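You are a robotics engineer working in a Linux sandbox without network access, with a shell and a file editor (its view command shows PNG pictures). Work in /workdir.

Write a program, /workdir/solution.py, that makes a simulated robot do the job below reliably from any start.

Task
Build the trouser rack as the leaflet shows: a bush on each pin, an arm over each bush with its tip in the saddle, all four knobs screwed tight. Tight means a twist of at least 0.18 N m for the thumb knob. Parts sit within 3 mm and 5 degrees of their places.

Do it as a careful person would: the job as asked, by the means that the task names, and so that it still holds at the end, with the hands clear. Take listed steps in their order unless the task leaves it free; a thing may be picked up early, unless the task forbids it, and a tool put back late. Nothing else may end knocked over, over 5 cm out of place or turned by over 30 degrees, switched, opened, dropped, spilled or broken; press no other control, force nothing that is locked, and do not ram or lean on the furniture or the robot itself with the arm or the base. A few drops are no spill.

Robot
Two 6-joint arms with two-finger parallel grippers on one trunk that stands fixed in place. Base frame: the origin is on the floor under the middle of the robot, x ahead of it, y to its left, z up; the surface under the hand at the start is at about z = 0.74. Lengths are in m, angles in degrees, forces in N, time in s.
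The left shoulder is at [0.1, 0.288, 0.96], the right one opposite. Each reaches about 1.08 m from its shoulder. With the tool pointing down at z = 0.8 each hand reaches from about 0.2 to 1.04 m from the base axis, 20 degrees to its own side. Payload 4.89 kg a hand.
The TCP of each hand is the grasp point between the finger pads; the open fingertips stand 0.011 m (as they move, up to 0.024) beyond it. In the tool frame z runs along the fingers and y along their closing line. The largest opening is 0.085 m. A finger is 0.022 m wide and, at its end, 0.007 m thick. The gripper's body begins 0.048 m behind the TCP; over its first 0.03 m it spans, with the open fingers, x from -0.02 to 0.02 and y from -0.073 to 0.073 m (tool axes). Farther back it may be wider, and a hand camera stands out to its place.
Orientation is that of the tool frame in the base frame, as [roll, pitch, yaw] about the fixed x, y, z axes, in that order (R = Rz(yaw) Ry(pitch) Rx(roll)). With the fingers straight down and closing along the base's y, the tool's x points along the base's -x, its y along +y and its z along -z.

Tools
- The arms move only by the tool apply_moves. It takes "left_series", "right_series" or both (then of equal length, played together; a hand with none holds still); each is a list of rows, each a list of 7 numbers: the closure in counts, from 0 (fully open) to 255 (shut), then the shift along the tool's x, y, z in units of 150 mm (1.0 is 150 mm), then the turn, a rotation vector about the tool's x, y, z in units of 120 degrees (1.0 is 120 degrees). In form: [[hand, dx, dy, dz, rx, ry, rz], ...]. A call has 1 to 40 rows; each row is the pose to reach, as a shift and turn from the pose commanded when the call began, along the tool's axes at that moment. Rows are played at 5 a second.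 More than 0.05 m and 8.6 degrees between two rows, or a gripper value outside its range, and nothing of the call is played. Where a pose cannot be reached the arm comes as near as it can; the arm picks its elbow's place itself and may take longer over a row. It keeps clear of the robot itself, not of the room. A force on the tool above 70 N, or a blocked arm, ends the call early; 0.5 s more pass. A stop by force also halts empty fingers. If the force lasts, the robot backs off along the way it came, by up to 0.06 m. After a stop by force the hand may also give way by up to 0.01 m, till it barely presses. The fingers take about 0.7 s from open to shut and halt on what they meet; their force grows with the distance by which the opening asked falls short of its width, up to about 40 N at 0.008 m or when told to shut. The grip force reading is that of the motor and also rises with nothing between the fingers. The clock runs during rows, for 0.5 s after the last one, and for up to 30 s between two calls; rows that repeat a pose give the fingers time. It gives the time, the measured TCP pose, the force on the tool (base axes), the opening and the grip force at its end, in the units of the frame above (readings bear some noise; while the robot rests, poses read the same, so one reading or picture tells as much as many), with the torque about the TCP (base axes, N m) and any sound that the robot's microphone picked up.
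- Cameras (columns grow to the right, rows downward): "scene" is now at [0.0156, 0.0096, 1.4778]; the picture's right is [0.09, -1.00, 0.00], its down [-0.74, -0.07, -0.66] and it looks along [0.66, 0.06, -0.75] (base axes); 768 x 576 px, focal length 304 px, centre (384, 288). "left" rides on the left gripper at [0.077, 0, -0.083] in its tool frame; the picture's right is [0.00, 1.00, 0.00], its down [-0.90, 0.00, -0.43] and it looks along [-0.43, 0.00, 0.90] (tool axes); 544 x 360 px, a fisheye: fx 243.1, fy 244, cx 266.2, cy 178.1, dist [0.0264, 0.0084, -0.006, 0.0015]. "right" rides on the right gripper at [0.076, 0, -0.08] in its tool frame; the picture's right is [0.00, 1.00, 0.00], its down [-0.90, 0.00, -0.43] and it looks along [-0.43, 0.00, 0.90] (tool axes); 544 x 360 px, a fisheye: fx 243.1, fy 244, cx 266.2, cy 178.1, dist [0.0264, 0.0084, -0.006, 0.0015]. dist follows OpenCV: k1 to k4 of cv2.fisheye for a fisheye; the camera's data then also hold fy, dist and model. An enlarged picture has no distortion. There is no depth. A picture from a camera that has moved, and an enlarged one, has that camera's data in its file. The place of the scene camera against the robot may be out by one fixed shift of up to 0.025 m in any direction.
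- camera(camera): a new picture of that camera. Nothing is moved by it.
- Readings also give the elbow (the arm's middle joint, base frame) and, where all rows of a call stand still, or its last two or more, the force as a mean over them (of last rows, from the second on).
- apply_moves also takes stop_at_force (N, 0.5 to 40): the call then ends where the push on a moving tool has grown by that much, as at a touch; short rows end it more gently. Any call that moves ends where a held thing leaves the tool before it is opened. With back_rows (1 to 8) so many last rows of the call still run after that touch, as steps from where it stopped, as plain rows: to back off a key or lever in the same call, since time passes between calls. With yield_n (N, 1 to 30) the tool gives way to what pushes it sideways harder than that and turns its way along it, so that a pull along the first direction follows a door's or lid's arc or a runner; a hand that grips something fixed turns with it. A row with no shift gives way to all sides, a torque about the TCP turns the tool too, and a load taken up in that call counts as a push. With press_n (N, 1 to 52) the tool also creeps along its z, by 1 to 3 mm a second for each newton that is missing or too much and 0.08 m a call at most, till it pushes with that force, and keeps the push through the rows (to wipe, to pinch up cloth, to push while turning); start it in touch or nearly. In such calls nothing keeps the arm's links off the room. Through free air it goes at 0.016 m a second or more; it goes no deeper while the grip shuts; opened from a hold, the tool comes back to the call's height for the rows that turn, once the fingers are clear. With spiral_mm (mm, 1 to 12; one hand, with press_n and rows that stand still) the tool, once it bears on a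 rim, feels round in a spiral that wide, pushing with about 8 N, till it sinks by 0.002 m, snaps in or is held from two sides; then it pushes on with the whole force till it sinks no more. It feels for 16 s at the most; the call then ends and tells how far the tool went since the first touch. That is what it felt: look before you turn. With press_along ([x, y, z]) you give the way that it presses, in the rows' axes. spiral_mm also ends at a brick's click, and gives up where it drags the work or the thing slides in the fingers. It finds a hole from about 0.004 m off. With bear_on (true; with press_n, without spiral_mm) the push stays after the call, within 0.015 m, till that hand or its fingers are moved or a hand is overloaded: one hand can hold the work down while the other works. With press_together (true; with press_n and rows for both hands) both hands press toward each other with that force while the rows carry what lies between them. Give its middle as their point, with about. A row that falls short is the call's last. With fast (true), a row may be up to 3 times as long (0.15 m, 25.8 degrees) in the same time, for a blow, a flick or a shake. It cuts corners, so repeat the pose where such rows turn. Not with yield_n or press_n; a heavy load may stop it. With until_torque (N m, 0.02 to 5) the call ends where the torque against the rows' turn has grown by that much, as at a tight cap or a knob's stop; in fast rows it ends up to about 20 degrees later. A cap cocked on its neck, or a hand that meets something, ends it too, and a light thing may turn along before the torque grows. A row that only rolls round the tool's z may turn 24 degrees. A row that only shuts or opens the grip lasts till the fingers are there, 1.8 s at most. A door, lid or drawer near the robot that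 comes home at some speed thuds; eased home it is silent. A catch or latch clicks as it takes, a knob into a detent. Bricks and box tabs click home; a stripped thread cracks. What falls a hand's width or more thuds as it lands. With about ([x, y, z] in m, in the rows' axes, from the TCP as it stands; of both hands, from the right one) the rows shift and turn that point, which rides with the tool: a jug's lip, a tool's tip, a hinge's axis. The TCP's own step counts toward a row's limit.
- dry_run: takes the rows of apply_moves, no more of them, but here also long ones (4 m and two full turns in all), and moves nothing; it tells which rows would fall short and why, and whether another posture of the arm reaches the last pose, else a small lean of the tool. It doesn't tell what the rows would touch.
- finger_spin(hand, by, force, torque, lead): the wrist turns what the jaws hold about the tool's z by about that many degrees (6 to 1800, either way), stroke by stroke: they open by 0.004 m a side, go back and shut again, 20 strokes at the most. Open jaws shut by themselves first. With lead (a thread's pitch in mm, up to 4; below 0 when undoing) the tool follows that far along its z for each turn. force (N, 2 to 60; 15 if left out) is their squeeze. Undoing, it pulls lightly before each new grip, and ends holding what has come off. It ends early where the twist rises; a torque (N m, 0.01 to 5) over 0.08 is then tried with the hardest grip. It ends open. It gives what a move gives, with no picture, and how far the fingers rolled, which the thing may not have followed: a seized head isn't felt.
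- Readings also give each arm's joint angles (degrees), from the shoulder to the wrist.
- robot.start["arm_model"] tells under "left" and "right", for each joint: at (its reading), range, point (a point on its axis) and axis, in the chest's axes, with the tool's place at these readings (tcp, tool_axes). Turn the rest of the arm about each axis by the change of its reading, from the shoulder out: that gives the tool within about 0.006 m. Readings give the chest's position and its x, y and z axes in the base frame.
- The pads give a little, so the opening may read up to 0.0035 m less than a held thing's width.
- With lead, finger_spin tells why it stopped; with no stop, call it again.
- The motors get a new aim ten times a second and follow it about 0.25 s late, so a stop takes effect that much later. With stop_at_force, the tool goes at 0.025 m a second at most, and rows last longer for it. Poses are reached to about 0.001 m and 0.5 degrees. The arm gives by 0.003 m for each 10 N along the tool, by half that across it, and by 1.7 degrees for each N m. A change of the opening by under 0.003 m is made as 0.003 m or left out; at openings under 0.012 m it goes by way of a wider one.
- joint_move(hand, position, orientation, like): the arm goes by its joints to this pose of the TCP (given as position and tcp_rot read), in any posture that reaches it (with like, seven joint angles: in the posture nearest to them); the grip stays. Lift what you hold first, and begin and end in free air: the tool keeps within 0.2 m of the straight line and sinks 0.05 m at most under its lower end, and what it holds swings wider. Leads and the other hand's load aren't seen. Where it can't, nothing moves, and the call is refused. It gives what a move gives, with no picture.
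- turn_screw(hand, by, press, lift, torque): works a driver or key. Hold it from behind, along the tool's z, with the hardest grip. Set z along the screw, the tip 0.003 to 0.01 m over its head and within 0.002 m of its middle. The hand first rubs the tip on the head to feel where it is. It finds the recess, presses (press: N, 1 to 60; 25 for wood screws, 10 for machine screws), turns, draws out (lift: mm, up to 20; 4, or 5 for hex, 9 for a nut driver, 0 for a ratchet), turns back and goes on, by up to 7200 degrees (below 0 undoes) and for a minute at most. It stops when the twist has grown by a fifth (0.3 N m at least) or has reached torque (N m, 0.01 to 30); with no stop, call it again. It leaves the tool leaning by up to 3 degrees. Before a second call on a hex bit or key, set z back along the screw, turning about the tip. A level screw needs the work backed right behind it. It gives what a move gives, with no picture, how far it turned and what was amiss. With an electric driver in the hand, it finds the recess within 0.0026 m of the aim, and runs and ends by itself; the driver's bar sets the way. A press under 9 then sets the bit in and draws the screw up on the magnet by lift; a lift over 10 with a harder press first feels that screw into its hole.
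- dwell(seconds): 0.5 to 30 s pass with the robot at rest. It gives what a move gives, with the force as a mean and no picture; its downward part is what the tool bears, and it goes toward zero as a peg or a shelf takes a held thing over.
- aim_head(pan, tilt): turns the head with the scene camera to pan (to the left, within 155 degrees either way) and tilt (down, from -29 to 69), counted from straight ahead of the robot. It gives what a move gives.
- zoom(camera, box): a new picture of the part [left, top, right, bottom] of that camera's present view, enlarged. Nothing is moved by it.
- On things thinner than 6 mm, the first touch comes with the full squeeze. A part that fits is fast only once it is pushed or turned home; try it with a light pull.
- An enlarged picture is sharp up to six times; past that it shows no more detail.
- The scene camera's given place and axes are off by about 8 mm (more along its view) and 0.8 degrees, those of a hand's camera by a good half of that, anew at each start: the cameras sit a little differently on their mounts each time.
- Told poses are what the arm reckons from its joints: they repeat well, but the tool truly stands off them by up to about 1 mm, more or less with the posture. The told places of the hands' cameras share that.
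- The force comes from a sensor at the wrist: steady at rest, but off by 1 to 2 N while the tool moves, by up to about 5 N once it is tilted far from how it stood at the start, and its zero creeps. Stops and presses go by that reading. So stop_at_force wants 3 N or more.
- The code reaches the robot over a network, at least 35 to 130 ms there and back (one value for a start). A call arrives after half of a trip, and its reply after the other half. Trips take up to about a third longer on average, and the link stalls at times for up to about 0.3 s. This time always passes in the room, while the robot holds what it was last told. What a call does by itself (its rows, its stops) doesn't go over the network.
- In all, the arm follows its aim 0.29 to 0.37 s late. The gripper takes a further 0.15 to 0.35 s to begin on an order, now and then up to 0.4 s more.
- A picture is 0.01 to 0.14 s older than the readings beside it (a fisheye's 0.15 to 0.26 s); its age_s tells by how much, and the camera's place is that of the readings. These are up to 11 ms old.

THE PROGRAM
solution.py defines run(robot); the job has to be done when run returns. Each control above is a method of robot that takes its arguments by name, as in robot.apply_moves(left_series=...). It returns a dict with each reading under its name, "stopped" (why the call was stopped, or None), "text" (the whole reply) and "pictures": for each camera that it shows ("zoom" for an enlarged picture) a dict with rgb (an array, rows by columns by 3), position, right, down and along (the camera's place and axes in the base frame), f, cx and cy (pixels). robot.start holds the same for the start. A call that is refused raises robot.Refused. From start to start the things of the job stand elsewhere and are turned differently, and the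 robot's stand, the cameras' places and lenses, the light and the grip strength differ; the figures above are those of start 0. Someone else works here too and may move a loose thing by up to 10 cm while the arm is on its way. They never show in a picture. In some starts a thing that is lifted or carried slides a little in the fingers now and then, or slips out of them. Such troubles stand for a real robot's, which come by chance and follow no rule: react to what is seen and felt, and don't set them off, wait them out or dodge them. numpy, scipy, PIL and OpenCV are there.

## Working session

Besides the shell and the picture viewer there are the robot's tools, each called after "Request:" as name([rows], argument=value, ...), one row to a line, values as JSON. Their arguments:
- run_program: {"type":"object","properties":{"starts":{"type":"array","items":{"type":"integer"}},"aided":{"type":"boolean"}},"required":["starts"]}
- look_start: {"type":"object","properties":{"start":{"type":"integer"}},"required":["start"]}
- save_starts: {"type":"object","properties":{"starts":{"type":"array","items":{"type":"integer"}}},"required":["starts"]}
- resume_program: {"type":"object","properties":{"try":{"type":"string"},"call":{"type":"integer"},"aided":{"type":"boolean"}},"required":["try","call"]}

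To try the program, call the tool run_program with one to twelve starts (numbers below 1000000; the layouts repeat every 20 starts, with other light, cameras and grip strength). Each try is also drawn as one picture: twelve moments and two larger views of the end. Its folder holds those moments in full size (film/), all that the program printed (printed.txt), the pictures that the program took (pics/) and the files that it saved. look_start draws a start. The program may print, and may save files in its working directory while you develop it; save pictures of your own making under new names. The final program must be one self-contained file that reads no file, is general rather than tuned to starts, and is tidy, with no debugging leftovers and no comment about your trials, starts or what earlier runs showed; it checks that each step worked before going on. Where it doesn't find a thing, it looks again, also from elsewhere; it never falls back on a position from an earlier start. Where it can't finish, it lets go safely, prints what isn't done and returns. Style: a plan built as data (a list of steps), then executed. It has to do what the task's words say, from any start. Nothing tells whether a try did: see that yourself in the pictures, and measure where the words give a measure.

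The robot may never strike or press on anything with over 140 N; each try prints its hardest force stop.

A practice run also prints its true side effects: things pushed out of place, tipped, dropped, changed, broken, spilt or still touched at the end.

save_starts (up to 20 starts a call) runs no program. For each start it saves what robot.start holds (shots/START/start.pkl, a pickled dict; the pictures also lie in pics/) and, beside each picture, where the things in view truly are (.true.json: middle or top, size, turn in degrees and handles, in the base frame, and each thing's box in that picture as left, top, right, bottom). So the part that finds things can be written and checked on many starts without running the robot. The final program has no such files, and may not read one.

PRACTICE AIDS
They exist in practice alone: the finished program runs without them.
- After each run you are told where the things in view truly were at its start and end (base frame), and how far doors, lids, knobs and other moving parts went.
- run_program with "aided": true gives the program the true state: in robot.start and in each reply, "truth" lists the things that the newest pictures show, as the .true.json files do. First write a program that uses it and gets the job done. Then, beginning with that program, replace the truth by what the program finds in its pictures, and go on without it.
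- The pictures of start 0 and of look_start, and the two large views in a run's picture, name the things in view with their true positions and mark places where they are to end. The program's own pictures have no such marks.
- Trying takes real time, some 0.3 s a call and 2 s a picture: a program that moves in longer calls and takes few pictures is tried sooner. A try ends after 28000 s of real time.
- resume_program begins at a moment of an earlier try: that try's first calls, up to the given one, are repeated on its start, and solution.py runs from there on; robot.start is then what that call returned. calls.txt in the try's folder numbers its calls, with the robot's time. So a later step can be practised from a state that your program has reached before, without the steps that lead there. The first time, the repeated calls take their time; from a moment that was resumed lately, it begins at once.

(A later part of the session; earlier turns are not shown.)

View /tmp/m.png

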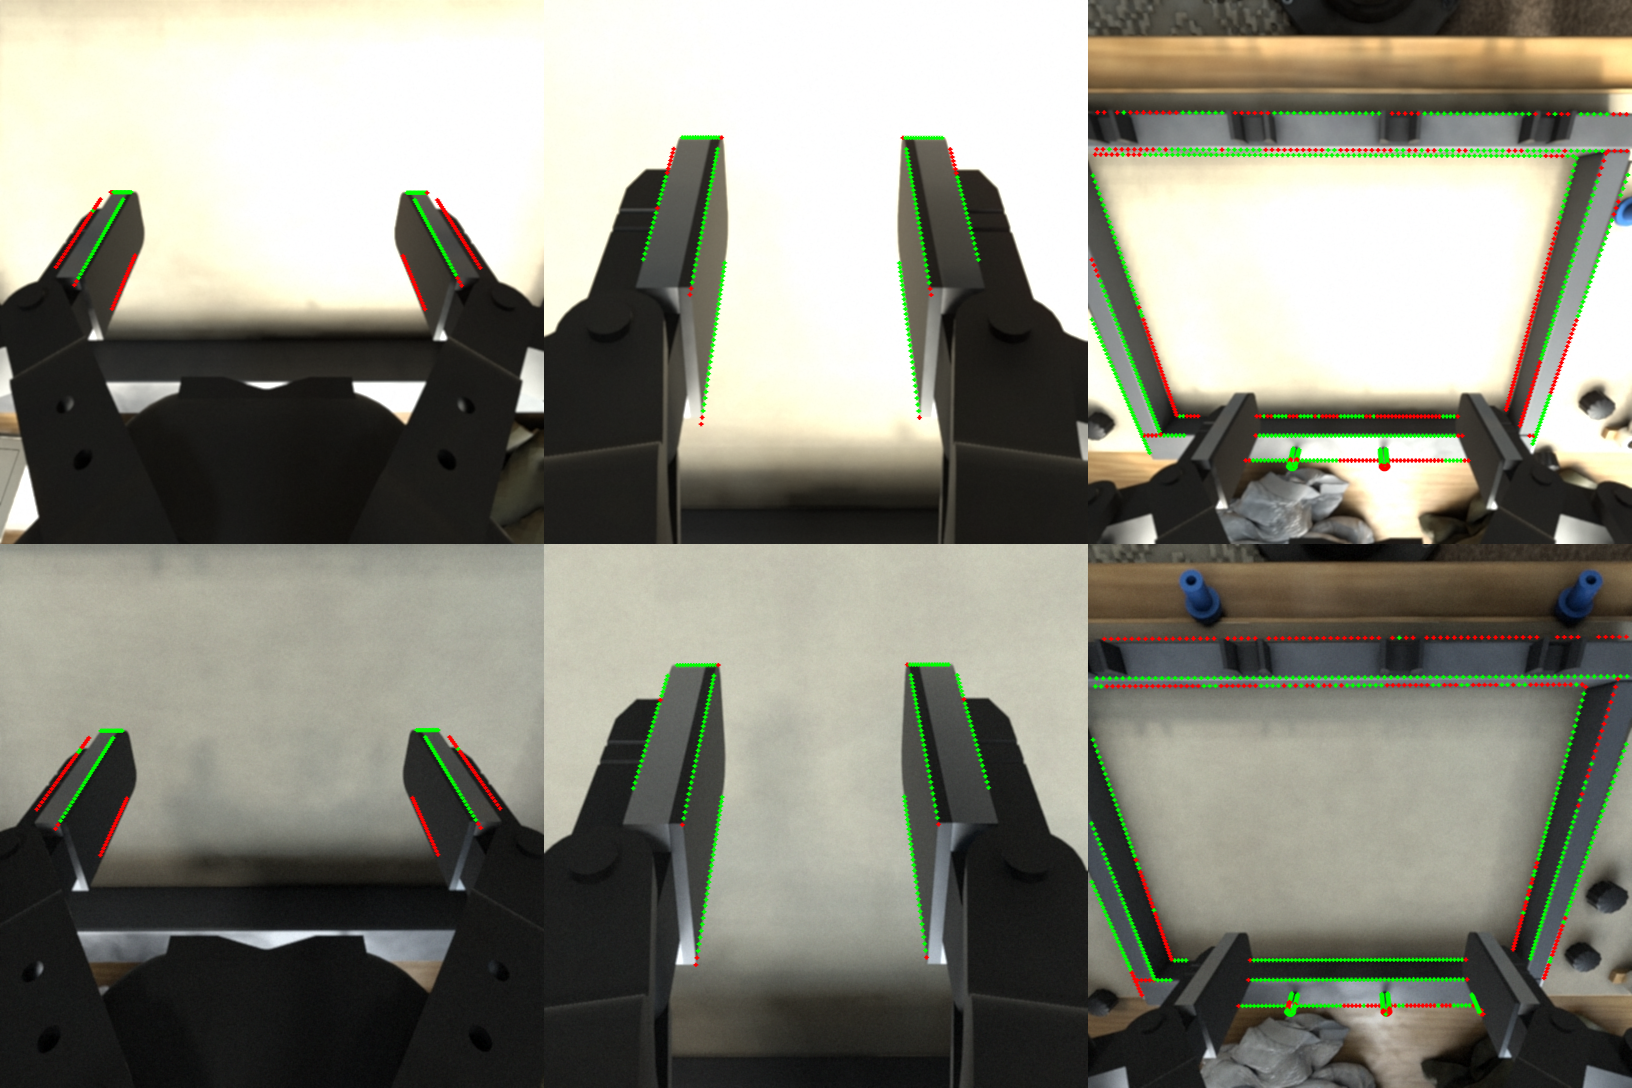

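```bash
cd /workdir; ls -la . dev dev/src runs
```

```text
.:
total 44
drwxr-xr-x  7 agent agent  4096 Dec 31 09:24 .
drwxr-xr-x 22 root  root   4096 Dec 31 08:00 ..
drwxr-xr-x  3 agent agent  4096 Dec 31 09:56 dev
drwxr-xr-x  2 agent agent  4096 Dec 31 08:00 pics
drwxr-xr-x 20 agent agent  4096 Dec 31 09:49 runs
drwxr-xr-x 22 agent agent  4096 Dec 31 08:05 shots
-rw-r--r--  1 agent agent 11097 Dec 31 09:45 solution.py
drwxr-xr-x  3 agent agent  4096 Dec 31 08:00 start0

dev:
total 76
drwxr-xr-x 3 agent agent 4096 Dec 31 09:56 .
drwxr-xr-x 7 agent agent 4096 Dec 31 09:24 ..
-rw-r--r-- 1 agent agent 1395 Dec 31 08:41 ba.py
-rw-r--r-- 1 agent agent 1350 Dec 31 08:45 ba2.py
-rw-r--r-- 1 agent agent 2203 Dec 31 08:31 base.py
-rw-r--r-- 1 agent agent 3017 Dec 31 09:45 collect.py
-rw-r--r-- 1 agent agent  898 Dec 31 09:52 data.py
-rw-r--r-- 1 agent agent 1285 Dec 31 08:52 exp1.py
-rw-r--r-- 1 agent agent 1491 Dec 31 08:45 geo.py
-rw-r--r-- 1 agent agent 1613 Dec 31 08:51 geo2.py
-rw-r--r-- 1 agent agent 1186 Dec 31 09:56 lib.py
-rw-r--r-- 1 agent agent  176 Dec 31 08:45 m0.npy
-rw-r--r-- 1 agent agent  626 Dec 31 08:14 mont.py
-rw-r--r-- 1 agent agent 3393 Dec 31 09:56 mounts.pkl
-rw-r--r-- 1 agent agent  967 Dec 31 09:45 shot0.py
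drwxr-xr-x 2 agent agent 4096 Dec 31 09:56 src
-rw-r--r-- 1 agent agent 1640 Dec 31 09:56 t_cal.py
-rw-r--r-- 1 agent agent 5555 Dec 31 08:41 vis0.py

dev/src:
total 40
drwxr-xr-x 2 agent agent 4096 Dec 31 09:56 .
drwxr-xr-x 3 agent agent 4096 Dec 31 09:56 ..
-rw-r--r-- 1 agent agent  439 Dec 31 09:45 00_head.py
-rw-r--r-- 1 agent agent 1515 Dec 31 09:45 10_pose.py
-rw-r--r-- 1 agent agent 8019 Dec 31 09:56 20_solids.py
-rw-r--r-- 1 agent agent 7707 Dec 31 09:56 30_vision.py
-rw-r--r-- 1 agent agent 5159 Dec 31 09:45 50_hand.py

runs:
total 80
drwxr-xr-x 20 agent agent 4096 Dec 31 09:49 .
drwxr-xr-x  7 agent agent 4096 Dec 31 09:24 ..
drwxr-xr-x  4 agent agent 4096 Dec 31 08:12 002_start0
drwxr-xr-x  4 agent agent 4096 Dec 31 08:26 003_start0
drwxr-xr-x  4 agent agent 4096 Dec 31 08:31 004_start0
drwxr-xr-x  4 agent agent 4096 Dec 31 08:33 005_start0
drwxr-xr-x  4 agent agent 4096 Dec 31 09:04 006_start0
drwxr-xr-x  3 agent agent 4096 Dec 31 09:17 007_start0
drwxr-xr-x  4 agent agent 4096 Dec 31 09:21 008_start0
drwxr-xr-x  4 agent agent 4096 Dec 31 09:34 009_start0
drwxr-xr-x  4 agent agent 4096 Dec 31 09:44 010_start0
drwxr-xr-x  4 agent agent 4096 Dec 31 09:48 011_start4
drwxr-xr-x  4 agent agent 4096 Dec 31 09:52 012_start1
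drwxr-xr-x  4 agent agent 4096 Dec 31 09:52 012_start13
drwxr-xr-x  4 agent agent 4096 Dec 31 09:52 012_start14
drwxr-xr-x  4 agent agent 4096 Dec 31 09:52 012_start17
drwxr-xr-x  4 agent agent 4096 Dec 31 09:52 012_start5
drwxr-xr-x  4 agent agent 4096 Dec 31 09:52 012_start7
drwxr-xr-x  4 agent agent 4096 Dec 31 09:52 012_start8
drwxr-xr-x  4 agent agent 4096 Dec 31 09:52 012_start9
```

```bash
cd /workdir/dev; cat src/00_head.py src/10_pose.py src/20_solids.py src/30_vision.py
```

```text
"""Builds the trouser rack in the leaflet's order: four bushes, four arms, four knobs.

Every part is found by fitting a solid model of it to the edges in the hand cameras' pictures.
Lengths are in m, angles in degrees, poses are 4 x 4 matrices.
"""
import itertools

import cv2
import numpy as np
from scipy.spatial.transform import Rotation

MM = 0.001
X, Y, Z = np.eye(3)


class Failed(Exception):
    """A step did not work out."""


# ---------------------------------------------------------------------------------------- poses

def unit(v):
    return v / np.maximum(np.linalg.norm(v, axis=-1, keepdims=True), 1e-12)


def wrap(degrees):
    return (degrees + 180.0) % 360.0 - 180.0


def shift(*v):
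    pose = np.eye(4)
    pose[:3, 3] = np.ravel(v)
    return pose


def turn(axis, degrees=1.0):
    pose = np.eye(4)
    pose[:3, :3] = cv2.Rodrigues(np.radians(degrees) * np.asarray(axis, float))[0]
    return pose


def inverse(pose):
    return np.linalg.inv(pose)


def place(pose, points):
    return np.asarray(points, float) @ pose[:3, :3].T + pose[:3, 3]


def origin(pose):
    return pose[:3, 3].copy()


def turn_about(point, rotation):
    return shift(point) @ rotation @ shift(-np.asarray(point))


def angle_between(a, b):
    return np.degrees(np.arctan2(np.linalg.norm(np.cross(a, b)), np.dot(a, b)))


def swing(a, b):
    """The rotation vector of the shortest turn from direction a to direction b."""
    return unit(np.cross(a, b)) * angle_between(a, b)


def heading(v):
    return np.degrees(np.arctan2(v[1], v[0]))


def distance(a, b):
    return float(np.linalg.norm(np.subtract(a, b)))


def tool_pose(point, yaw=0.0, lean=(0.0, 0.0, 0.0)):
    """The tool pointing down, turned by yaw and then leant by a level rotation vector."""
    return shift(point) @ turn(lean) @ turn(Z, yaw) @ turn(Y, 180)


def yaw_and_lean(tool):
    lean = swing(Z, -tool[:3, 2])
    return heading(-(turn(-lean) @ tool)[:3, 0]), lean


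# --------------------------------------------------------------------------------------- solids

class Cylinder:
    """A cylinder between two points, given in mm. Only the named rims and sides show as edges."""

    def __init__(self, a, b, radius, rims=(0, 1), sides=True, solid=True, flutes=0):
        self.a, self.radius, self.solid = np.array(a) * MM, radius * MM, solid
        self.length, self.axis = distance(a, b) * MM, unit(np.subtract(b, a))
        self.crest = self.radius + (0.5 * MM if flutes else 0.0)
        u = unit(np.cross(Y, self.axis))
        v = np.cross(self.axis, u)

        def rim(t):
            r = self.radius + (self.crest - self.radius) * np.cos(flutes * t)
            return r * (np.cos(t) * u + np.sin(t) * v)

        t = np.linspace(0, 2 * np.pi, int(16 + 5 * radius), endpoint=False)[:, None]
        self.rims = [(self.a + k * self.length * self.axis + rim(t), unit(rim(t + 1e-3) - rim(t)))
                     for k in rims]
        n = int(min(self.length / MM, 8 + self.length / (3 * MM))) if sides else 0
        self.spine = self.a + (np.arange(n)[:, None] + 0.5) / max(n, 1) * self.length * self.axis

    def edges(self, eye):
        out = eye - self.a - ((eye - self.a) @ self.axis) * self.axis
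        c = min(self.radius / np.linalg.norm(out), 1.0)
        side = np.sqrt(1 - c * c) * np.cross(self.axis, unit(out))
        radius = (self.radius + 2 * self.crest) / 3
        along = np.tile(self.axis, (len(self.spine), 1))
        return self.rims + [(self.spine + radius * (c * unit(out) + s * side), along) for s in (-1, 1)]

    def blocks(self, eye, rays):
        skin = 0.1 * MM
        start, climb = (eye - self.a) @ self.axis, rays @ self.axis + 1e-12
        o, d = eye - self.a - start * self.axis, rays - climb[:, None] * self.axis
        a, b = (d * d).sum(1) + 1e-18, d @ o
        square = b * b - a * (o @ o - (2 * self.radius - self.crest - skin) ** 2)
        root = np.sqrt(np.maximum(square, 0))
        ends = (skin - start) / climb, (self.length - skin - start) / climb
        enter = np.maximum((-b - root) / a, np.minimum(*ends))
        leave = np.minimum((-b + root) / a, np.maximum(*ends))
        return (square > 0) & (enter < np.minimum(leave, 1)) & (leave > 0)

    def clearance(self, points):
        along = (points - self.a) @ self.axis
        out = np.linalg.norm(points - self.a - along[:, None] * self.axis, axis=1) - self.crest
        return outside(np.c_[out, abs(along - self.length / 2) - self.length / 2])


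class Box:
    """A box between two corners, given in mm. Only its edges along the named axes show."""

    def __init__(self, a, b, axes=(), spacing=2.0, solid=True):
        self.low, self.high, self.solid = np.minimum(a, b) * MM, np.maximum(a, b) * MM, solid
        self.lines = []
        for axis in axes:
            way = np.eye(3)[axis] * (self.high - self.low)
            n = int(way[axis] / (spacing * MM))
            corners = {c for c in itertools.product(*zip(self.low, self.high)) if c[axis] == self.low[axis]}
            self.lines += [(c + (np.arange(n)[:, None] + 0.5) / n * way, np.tile(unit(way), (n, 1)))
                           for c in sorted(corners)]

    def edges(self, eye):
        return self.lines

    def blocks(self, eye, rays):
        skin = 0.1 * MM
        a, b = (self.low + skin - eye) / (rays + 1e-12), (self.high - skin - eye) / (rays + 1e-12)
        enter, leave = np.minimum(a, b).max(1), np.maximum(a, b).min(1)
        return (enter < np.minimum(leave, 1)) & (leave > 0)

    def clearance(self, points):
        return outside(np.maximum(self.low - points, points - self.high))

    def lattice(self):
        return np.array(list(itertools.product(*np.linspace(self.low, self.high, 4).T)))


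def outside(excess):
    """Signed distance to a solid, from how far a point lies beyond each of its bounds."""
    return np.linalg.norm(np.maximum(excess, 0), axis=1) + np.minimum(excess.max(1), 0)


class Body:
    def __init__(self, name, middle, *solids):
        self.name, self.middle, self.solids = name, np.array(middle) * MM, solids


class Thing:
    """A body at a pose; match is the share of its edges that the pictures bear out."""

    def __init__(self, body, pose, match=0.0):
        self.body, self.pose, self.match = body, pose, match
        self.middle, self.axis = place(pose, body.middle), pose[:3, 2]

    def moved(self, motion):
        return Thing(self.body, motion @ self.pose, self.match)

    def edges(self, eye):
        eye = place(inverse(self.pose), eye)
        points, tangents = zip(*(line for solid in self.body.solids for line in solid.edges(eye)))
        return place(self.pose, np.vstack(points)), np.vstack(tangents) @ self.pose[:3, :3].T

    def hides(self, eye, points):
        back = inverse(self.pose)
        eye, rays = place(back, eye), (points - eye) @ back[:3, :3].T
        return np.any([solid.blocks(eye, rays) for solid in self.body.solids if solid.solid], axis=0)

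    def clearance(self, points):
        points = place(inverse(self.pose), np.atleast_2d(points))
        return np.min([solid.clearance(points) for solid in self.body.solids if solid.solid], axis=0)


# The frame's x runs from the saddles to the pins, and its origin lies on the work board.
PIN_X, PIN_YS = 132, (135, 45, -45, -135)
RAIL_TOP, FLANGE_TOP, ARM_AXIS, BUSH_TOP, PIN_TOP = 30, 34, 40, 46.6, 54
PIN = Body("pin", (0, 0, 50),
           Cylinder((0, 0, 33), (0, 0, PIN_TOP - 1), 3, rims=(1,)),
           Cylinder((0, 0, 50), (0, 0, PIN_TOP), 2, rims=(1,), sides=False))
FRAME = Body("frame", (0, 0, RAIL_TOP),
             Box((114.4, -199.6, 0.4), (149.6, 199.6, 29.6), (0, 1), 4),
             Box((-130.4, -199.6, 0.4), (-149.6, 199.6, 29.6), (0, 1), 4),
             *(Box((-131, 180.4 * s, 0.4), (115, 199.6 * s, 29.6), (0,), 4) for s in (-1, 1)),
             *(Box((-131, 199 * s, 4), (145, 206 * s, 24)) for s in (-1, 1)),
             *(Box((-147, y + 9.6 * s, 30), (-133, y + 12 * s, 46.7)) for y in PIN_YS for s in (-1, 1)),
             *(Cylinder((PIN_X, y, RAIL_TOP), (PIN_X, y, PIN_TOP - 1), 3, rims=(1,)) for y in PIN_YS))
BUSH = Body("bush", (0, 0, 7),
            Cylinder((0, 0, 0), (0, 0, 4), 11),
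            Cylinder((0, 0, 3), (0, 0, 16.6), 7, rims=(1,)),
            Cylinder((0, 0, 0), (0, 0, 16.6), 3.35, sides=False, solid=False))
KNOB = Body("knob", (0, 0, 8.5), Cylinder((0, 0, 0.2), (0, 0, 16.6), 13.4, flutes=12))
# An arm's origin is the middle of its eye, and its x runs from the tip to the eye.
ARM = Body("arm", (-135, 0, 0),
           Cylinder((0, 0, -6), (0, 0, 6), 12.5),
           Cylinder((0, 0, -6), (0, 0, 6), 7.4, sides=False, solid=False),
           Cylinder((-40, 0, 0), (-11, 0, 0), 6, rims=()),
           Cylinder((-242, 0, 0), (-40.3, 0, 0), 7),
           Cylinder((-282, 0, 0), (-242, 0, 0), 6, rims=(0,)))


def fingertip(gap):
    """How far the fingertips stand beyond the TCP at this opening."""
    return np.interp(gap, [0.0, 0.014, 0.028, 0.04, 0.052, 0.07, 0.085],
                     [23.6, 23.6, 23.0, 21.7, 19.8, 15.6, 10.4]) * MM


def gripper(gap):
    """The fingers, their links and the palm in the tool's frame; only the pads show as edges."""
    y, z = gap / 2 / MM, fingertip(gap) / MM
    solids = [Box((-38, -40, -150), (38, 40, -64))]
    for s in (-1, 1):
        solids += [Box((-11, y * s, z - 37.5), (11, (y + 6.6) * s, z - 6), (2,), 1),
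                   Box((-8.8, y * s, z - 7), (8.8, (y + 6.6) * s, z)),
                   Box((8.8, y * s, z), (8.8, (y + 6.6) * s, z), (1,), 0.4, solid=False),
                   Box((-8, (y + 1) * s, z - 40), (8, (y + 13.5) * s, z - 9)),
                   Box((-14, (y + 2) * s, z - 50), (14, (y + 15) * s, z - 35)),
                   Box((-14, (y + 10) * s, z - 62), (14, (y + 31) * s, z - 42)),
                   Box((-20, (y / 2 + 4.5) * s, -70), (20, (y + 14) * s, z - 50)),
                   Box((-14, 25 * s, -95), (14, 73 * s, z - 62))]
    return Body("gripper", (0, 0, z), *solids)


# ------------------------------------------------------------------------- fitting to pictures

def told_pose(picture):
    pose = shift(picture["position"])
    axes = np.column_stack([picture[name] for name in ("right", "down", "along")])
    pose[:3, :3] = Rotation.from_matrix(axes).as_matrix()
    return pose


def sample(image, pixels):
    pixels = pixels.astype(np.float32)
    return cv2.remap(image, pixels[..., 0], pixels[..., 1], cv2.INTER_LINEAR)


class Shot:
    """A picture with its camera's pose and, for a hand camera, the tool's pose and opening."""

    def __init__(self, picture, camera, tool=None, gap=None):
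        self.picture, self.camera, self.tool, self.gap = picture, camera, tool, gap
        self.rgb = np.asarray(picture["rgb"], np.float32)
        self.size = np.array(self.rgb.shape[1::-1])
        self.screens = [] if tool is None else [Thing(gripper(gap), tool)]
        self.fields = {}

    @property
    def eye(self):
        return origin(self.camera)

    def project(self, points):
        v, lens = (points - self.eye) @ self.camera[:3, :3], self.picture
        if "dist" in lens:
            out = np.hypot(v[..., 0], v[..., 1]) + 1e-9
            angle = np.arctan2(out, v[..., 2])
            scale = angle * np.polyval(np.r_[lens["dist"][::-1], 1], angle ** 2) / out
        else:
            scale = 1 / np.maximum(v[..., 2], 1e-4)
        return v[..., :2] * (scale * lens["f"])[..., None] + [lens["cx"] - 0.5, lens["cy"] - 0.5]

    def box_round(self, point, radius):
        half = min(self.picture["f"] * radius / distance(point, self.eye), self.size.min() / 2)
        middle = np.clip(self.project(np.array([point]))[0], half, self.size - half)
        return np.r_[middle - half, middle + half]

    def shows(self, points, screens=()):
        pixels = self.project(points)
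        shown = ((pixels > 3) & (pixels < self.size - 4)).all(1)
        for thing in [*screens, *self.screens]:
            shown[shown] = ~thing.hides(self.eye, points[shown])
        return shown

    def field(self, point, grain):
        """The edges, as doubled-angle vectors, of the picture shrunk to this grain at the point."""
        own = max((point - self.eye) @ self.camera[:3, 2], 0.05) / self.picture["f"]
        level = max(0, round(2 * np.log2(grain / own)))
        if level not in self.fields:
            width = round(self.size[0] * 2 ** (-level / 2))
            scale = width / self.size[0]
            rgb = cv2.resize(self.rgb, None, fx=scale, fy=scale, interpolation=cv2.INTER_AREA)
            light = cv2.GaussianBlur(rgb.mean(2), (0, 0), 4) + 10
            rgb = cv2.GaussianBlur(rgb, (0, 0), 0.7 if level else 0.9)
            gx, gy = cv2.Scharr(rgb, -1, 1, 0) / 32, cv2.Scharr(rgb, -1, 0, 1) / 32
            doubled = np.dstack([(gx * gx - gy * gy).sum(2), 2 * (gx * gy).sum(2)])
            self.fields[level] = doubled * (2.5 / light[..., None]), scale
        return self.fields[level]


class Outline:
    """The edges of a thing that one shot should show."""

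    def __init__(self, thing, shot, grain, screens):
        points, tangents = thing.edges(shot.eye)
        shown = shot.shows(points, [thing, *screens])
        self.shot, self.points = shot, points[shown]
        self.field, self.scale = shot.field(self.points.mean(0) if shown.any() else thing.middle, grain)
        along = unit(self.pixels(self.points + 1e-4 * tangents[shown]) - self.pixels(self.points))
        self.normals = along[:, ::-1] * [-1, 1]
        nx, ny = self.normals.T
        self.doubled = np.c_[nx * nx - ny * ny, 2 * nx * ny].astype(np.float32)

    def pixels(self, points):
        return (self.shot.project(points) + 0.5) * self.scale - 0.5

    def strength(self, pixels):
        """How strong an edge of each point's direction is at these pixels; 1 is a faint one."""
        a, b = np.moveaxis(sample(self.field, pixels), -1, 0)
        aligned = a * self.doubled[:, :1] + b * self.doubled[:, 1:]
        return np.sqrt(np.maximum(2 * aligned - np.hypot(a, b), 0))

    def nearest_edges(self):
        """The way along each normal to the likeliest edge, in pixels, and how sure that edge is."""
        steps = np.arange(-5.0, 5.1, 0.5)
        profile = self.strength(self.pixels(self.points)[:, None] + steps[:, None] * self.normals[:, None])
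        before, here, after = profile[:, :-4], profile[:, 2:-2], profile[:, 4:]
        peaks = (here >= profile[:, 1:-3]) & (here >= profile[:, 3:-1])
        best = np.argmax(peaks * here / (here + 3) * np.exp(-steps[2:-2] ** 2 / 18), axis=1)
        a, b, c, peak = (v[np.arange(len(best)), best] for v in (before, here, after, peaks))
        way = steps[2:-2][best] + np.clip((c - a) / np.maximum(2 * (2 * b - a - c), 1e-6), -0.6, 0.6)
        return way, peak * b * b / (b * b + 1)

    def slopes(self, thing):
        """Pixels along each normal per mm and per degree that the thing moves in its own axes."""
        here, axes = self.pixels(self.points), thing.pose[:3, :3]
        per_mm = np.column_stack([((self.pixels(self.points + 0.1 * MM * axis) - here) * self.normals).sum(1)
                                  for axis in axes.T]) * 10
        return np.c_[per_mm, np.radians(np.cross((self.points - thing.middle) @ axes / MM, per_mm))]


def outlines(thing, shots, grain, screens):
    found = (Outline(thing, shot, grain * MM, screens) for shot in shots)
    return [outline for outline in found if len(outline.points) > 5]


def nudged(thing, step):
    """The thing moved in its own axes by (x, y, z in mm, then a rotation vector in degrees)."""
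    return Thing(thing.body, thing.pose @ shift(step[:3] * MM) @ turn_about(thing.body.middle, turn(step[3:])))


def fit(thing, shots, slack, grains, screens=(), rounds=3):
    """Draws a thing onto the edges in the shots, at ever finer grain (mm a pixel).

    The slack tells how far it is likely to be off, in the form that nudged takes.
    """
    start, step, match = thing, np.zeros(6), 0.0
    stiffness = np.diag(1 / np.maximum(slack, 1e-4) ** 2)
    for grain in np.repeat(grains, rounds):
        seen = outlines(thing, shots, grain, screens)
        if not seen:
            return Thing(thing.body, thing.pose)
        way, sure = (np.concatenate(v) for v in zip(*(outline.nearest_edges() for outline in seen)))
        slopes = np.vstack([outline.slopes(thing) for outline in seen])
        change = np.zeros(6)
        for spread in (3.0, 2.0, 1.4, 1.0, 0.8):
            weighted = slopes.T * (sure / (1 + ((way - slopes @ change) / spread) ** 2) ** 2)
            change = np.linalg.solve(weighted @ slopes + stiffness, weighted @ way - stiffness @ step)
        match = float(np.mean(sure * np.exp(-(way - slopes @ change) ** 2 / 1.5)))
        step += change
        thing = nudged(start, step)
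    return Thing(thing.body, thing.pose, match)


def lattice(reach, step):
    """Offsets within this reach (x, y, z in mm), a step apart."""
    lines = [np.arange(-int(r / step), int(r / step) + 1) * step * MM for r in reach]
    return np.stack(np.meshgrid(*lines), -1).reshape(-1, 3)


def scan(thing, shots, offsets, grain, screens=()):
    """The thing shifted by that one of the offsets at which its edges are borne out best."""
    total, count = np.zeros(len(offsets)), 1
    for outline in outlines(thing, shots, grain, screens):
        strength = outline.strength(outline.pixels(outline.points[:, None] + offsets))
        total += (strength / (strength + 2)).sum(0)
        count += len(strength)
    best = np.argmax(total)
    return Thing(thing.body, shift(offsets[best]) @ thing.pose, total[best] / count)


def ranked(things):
    return sorted(things, key=lambda thing: -thing.match)
```

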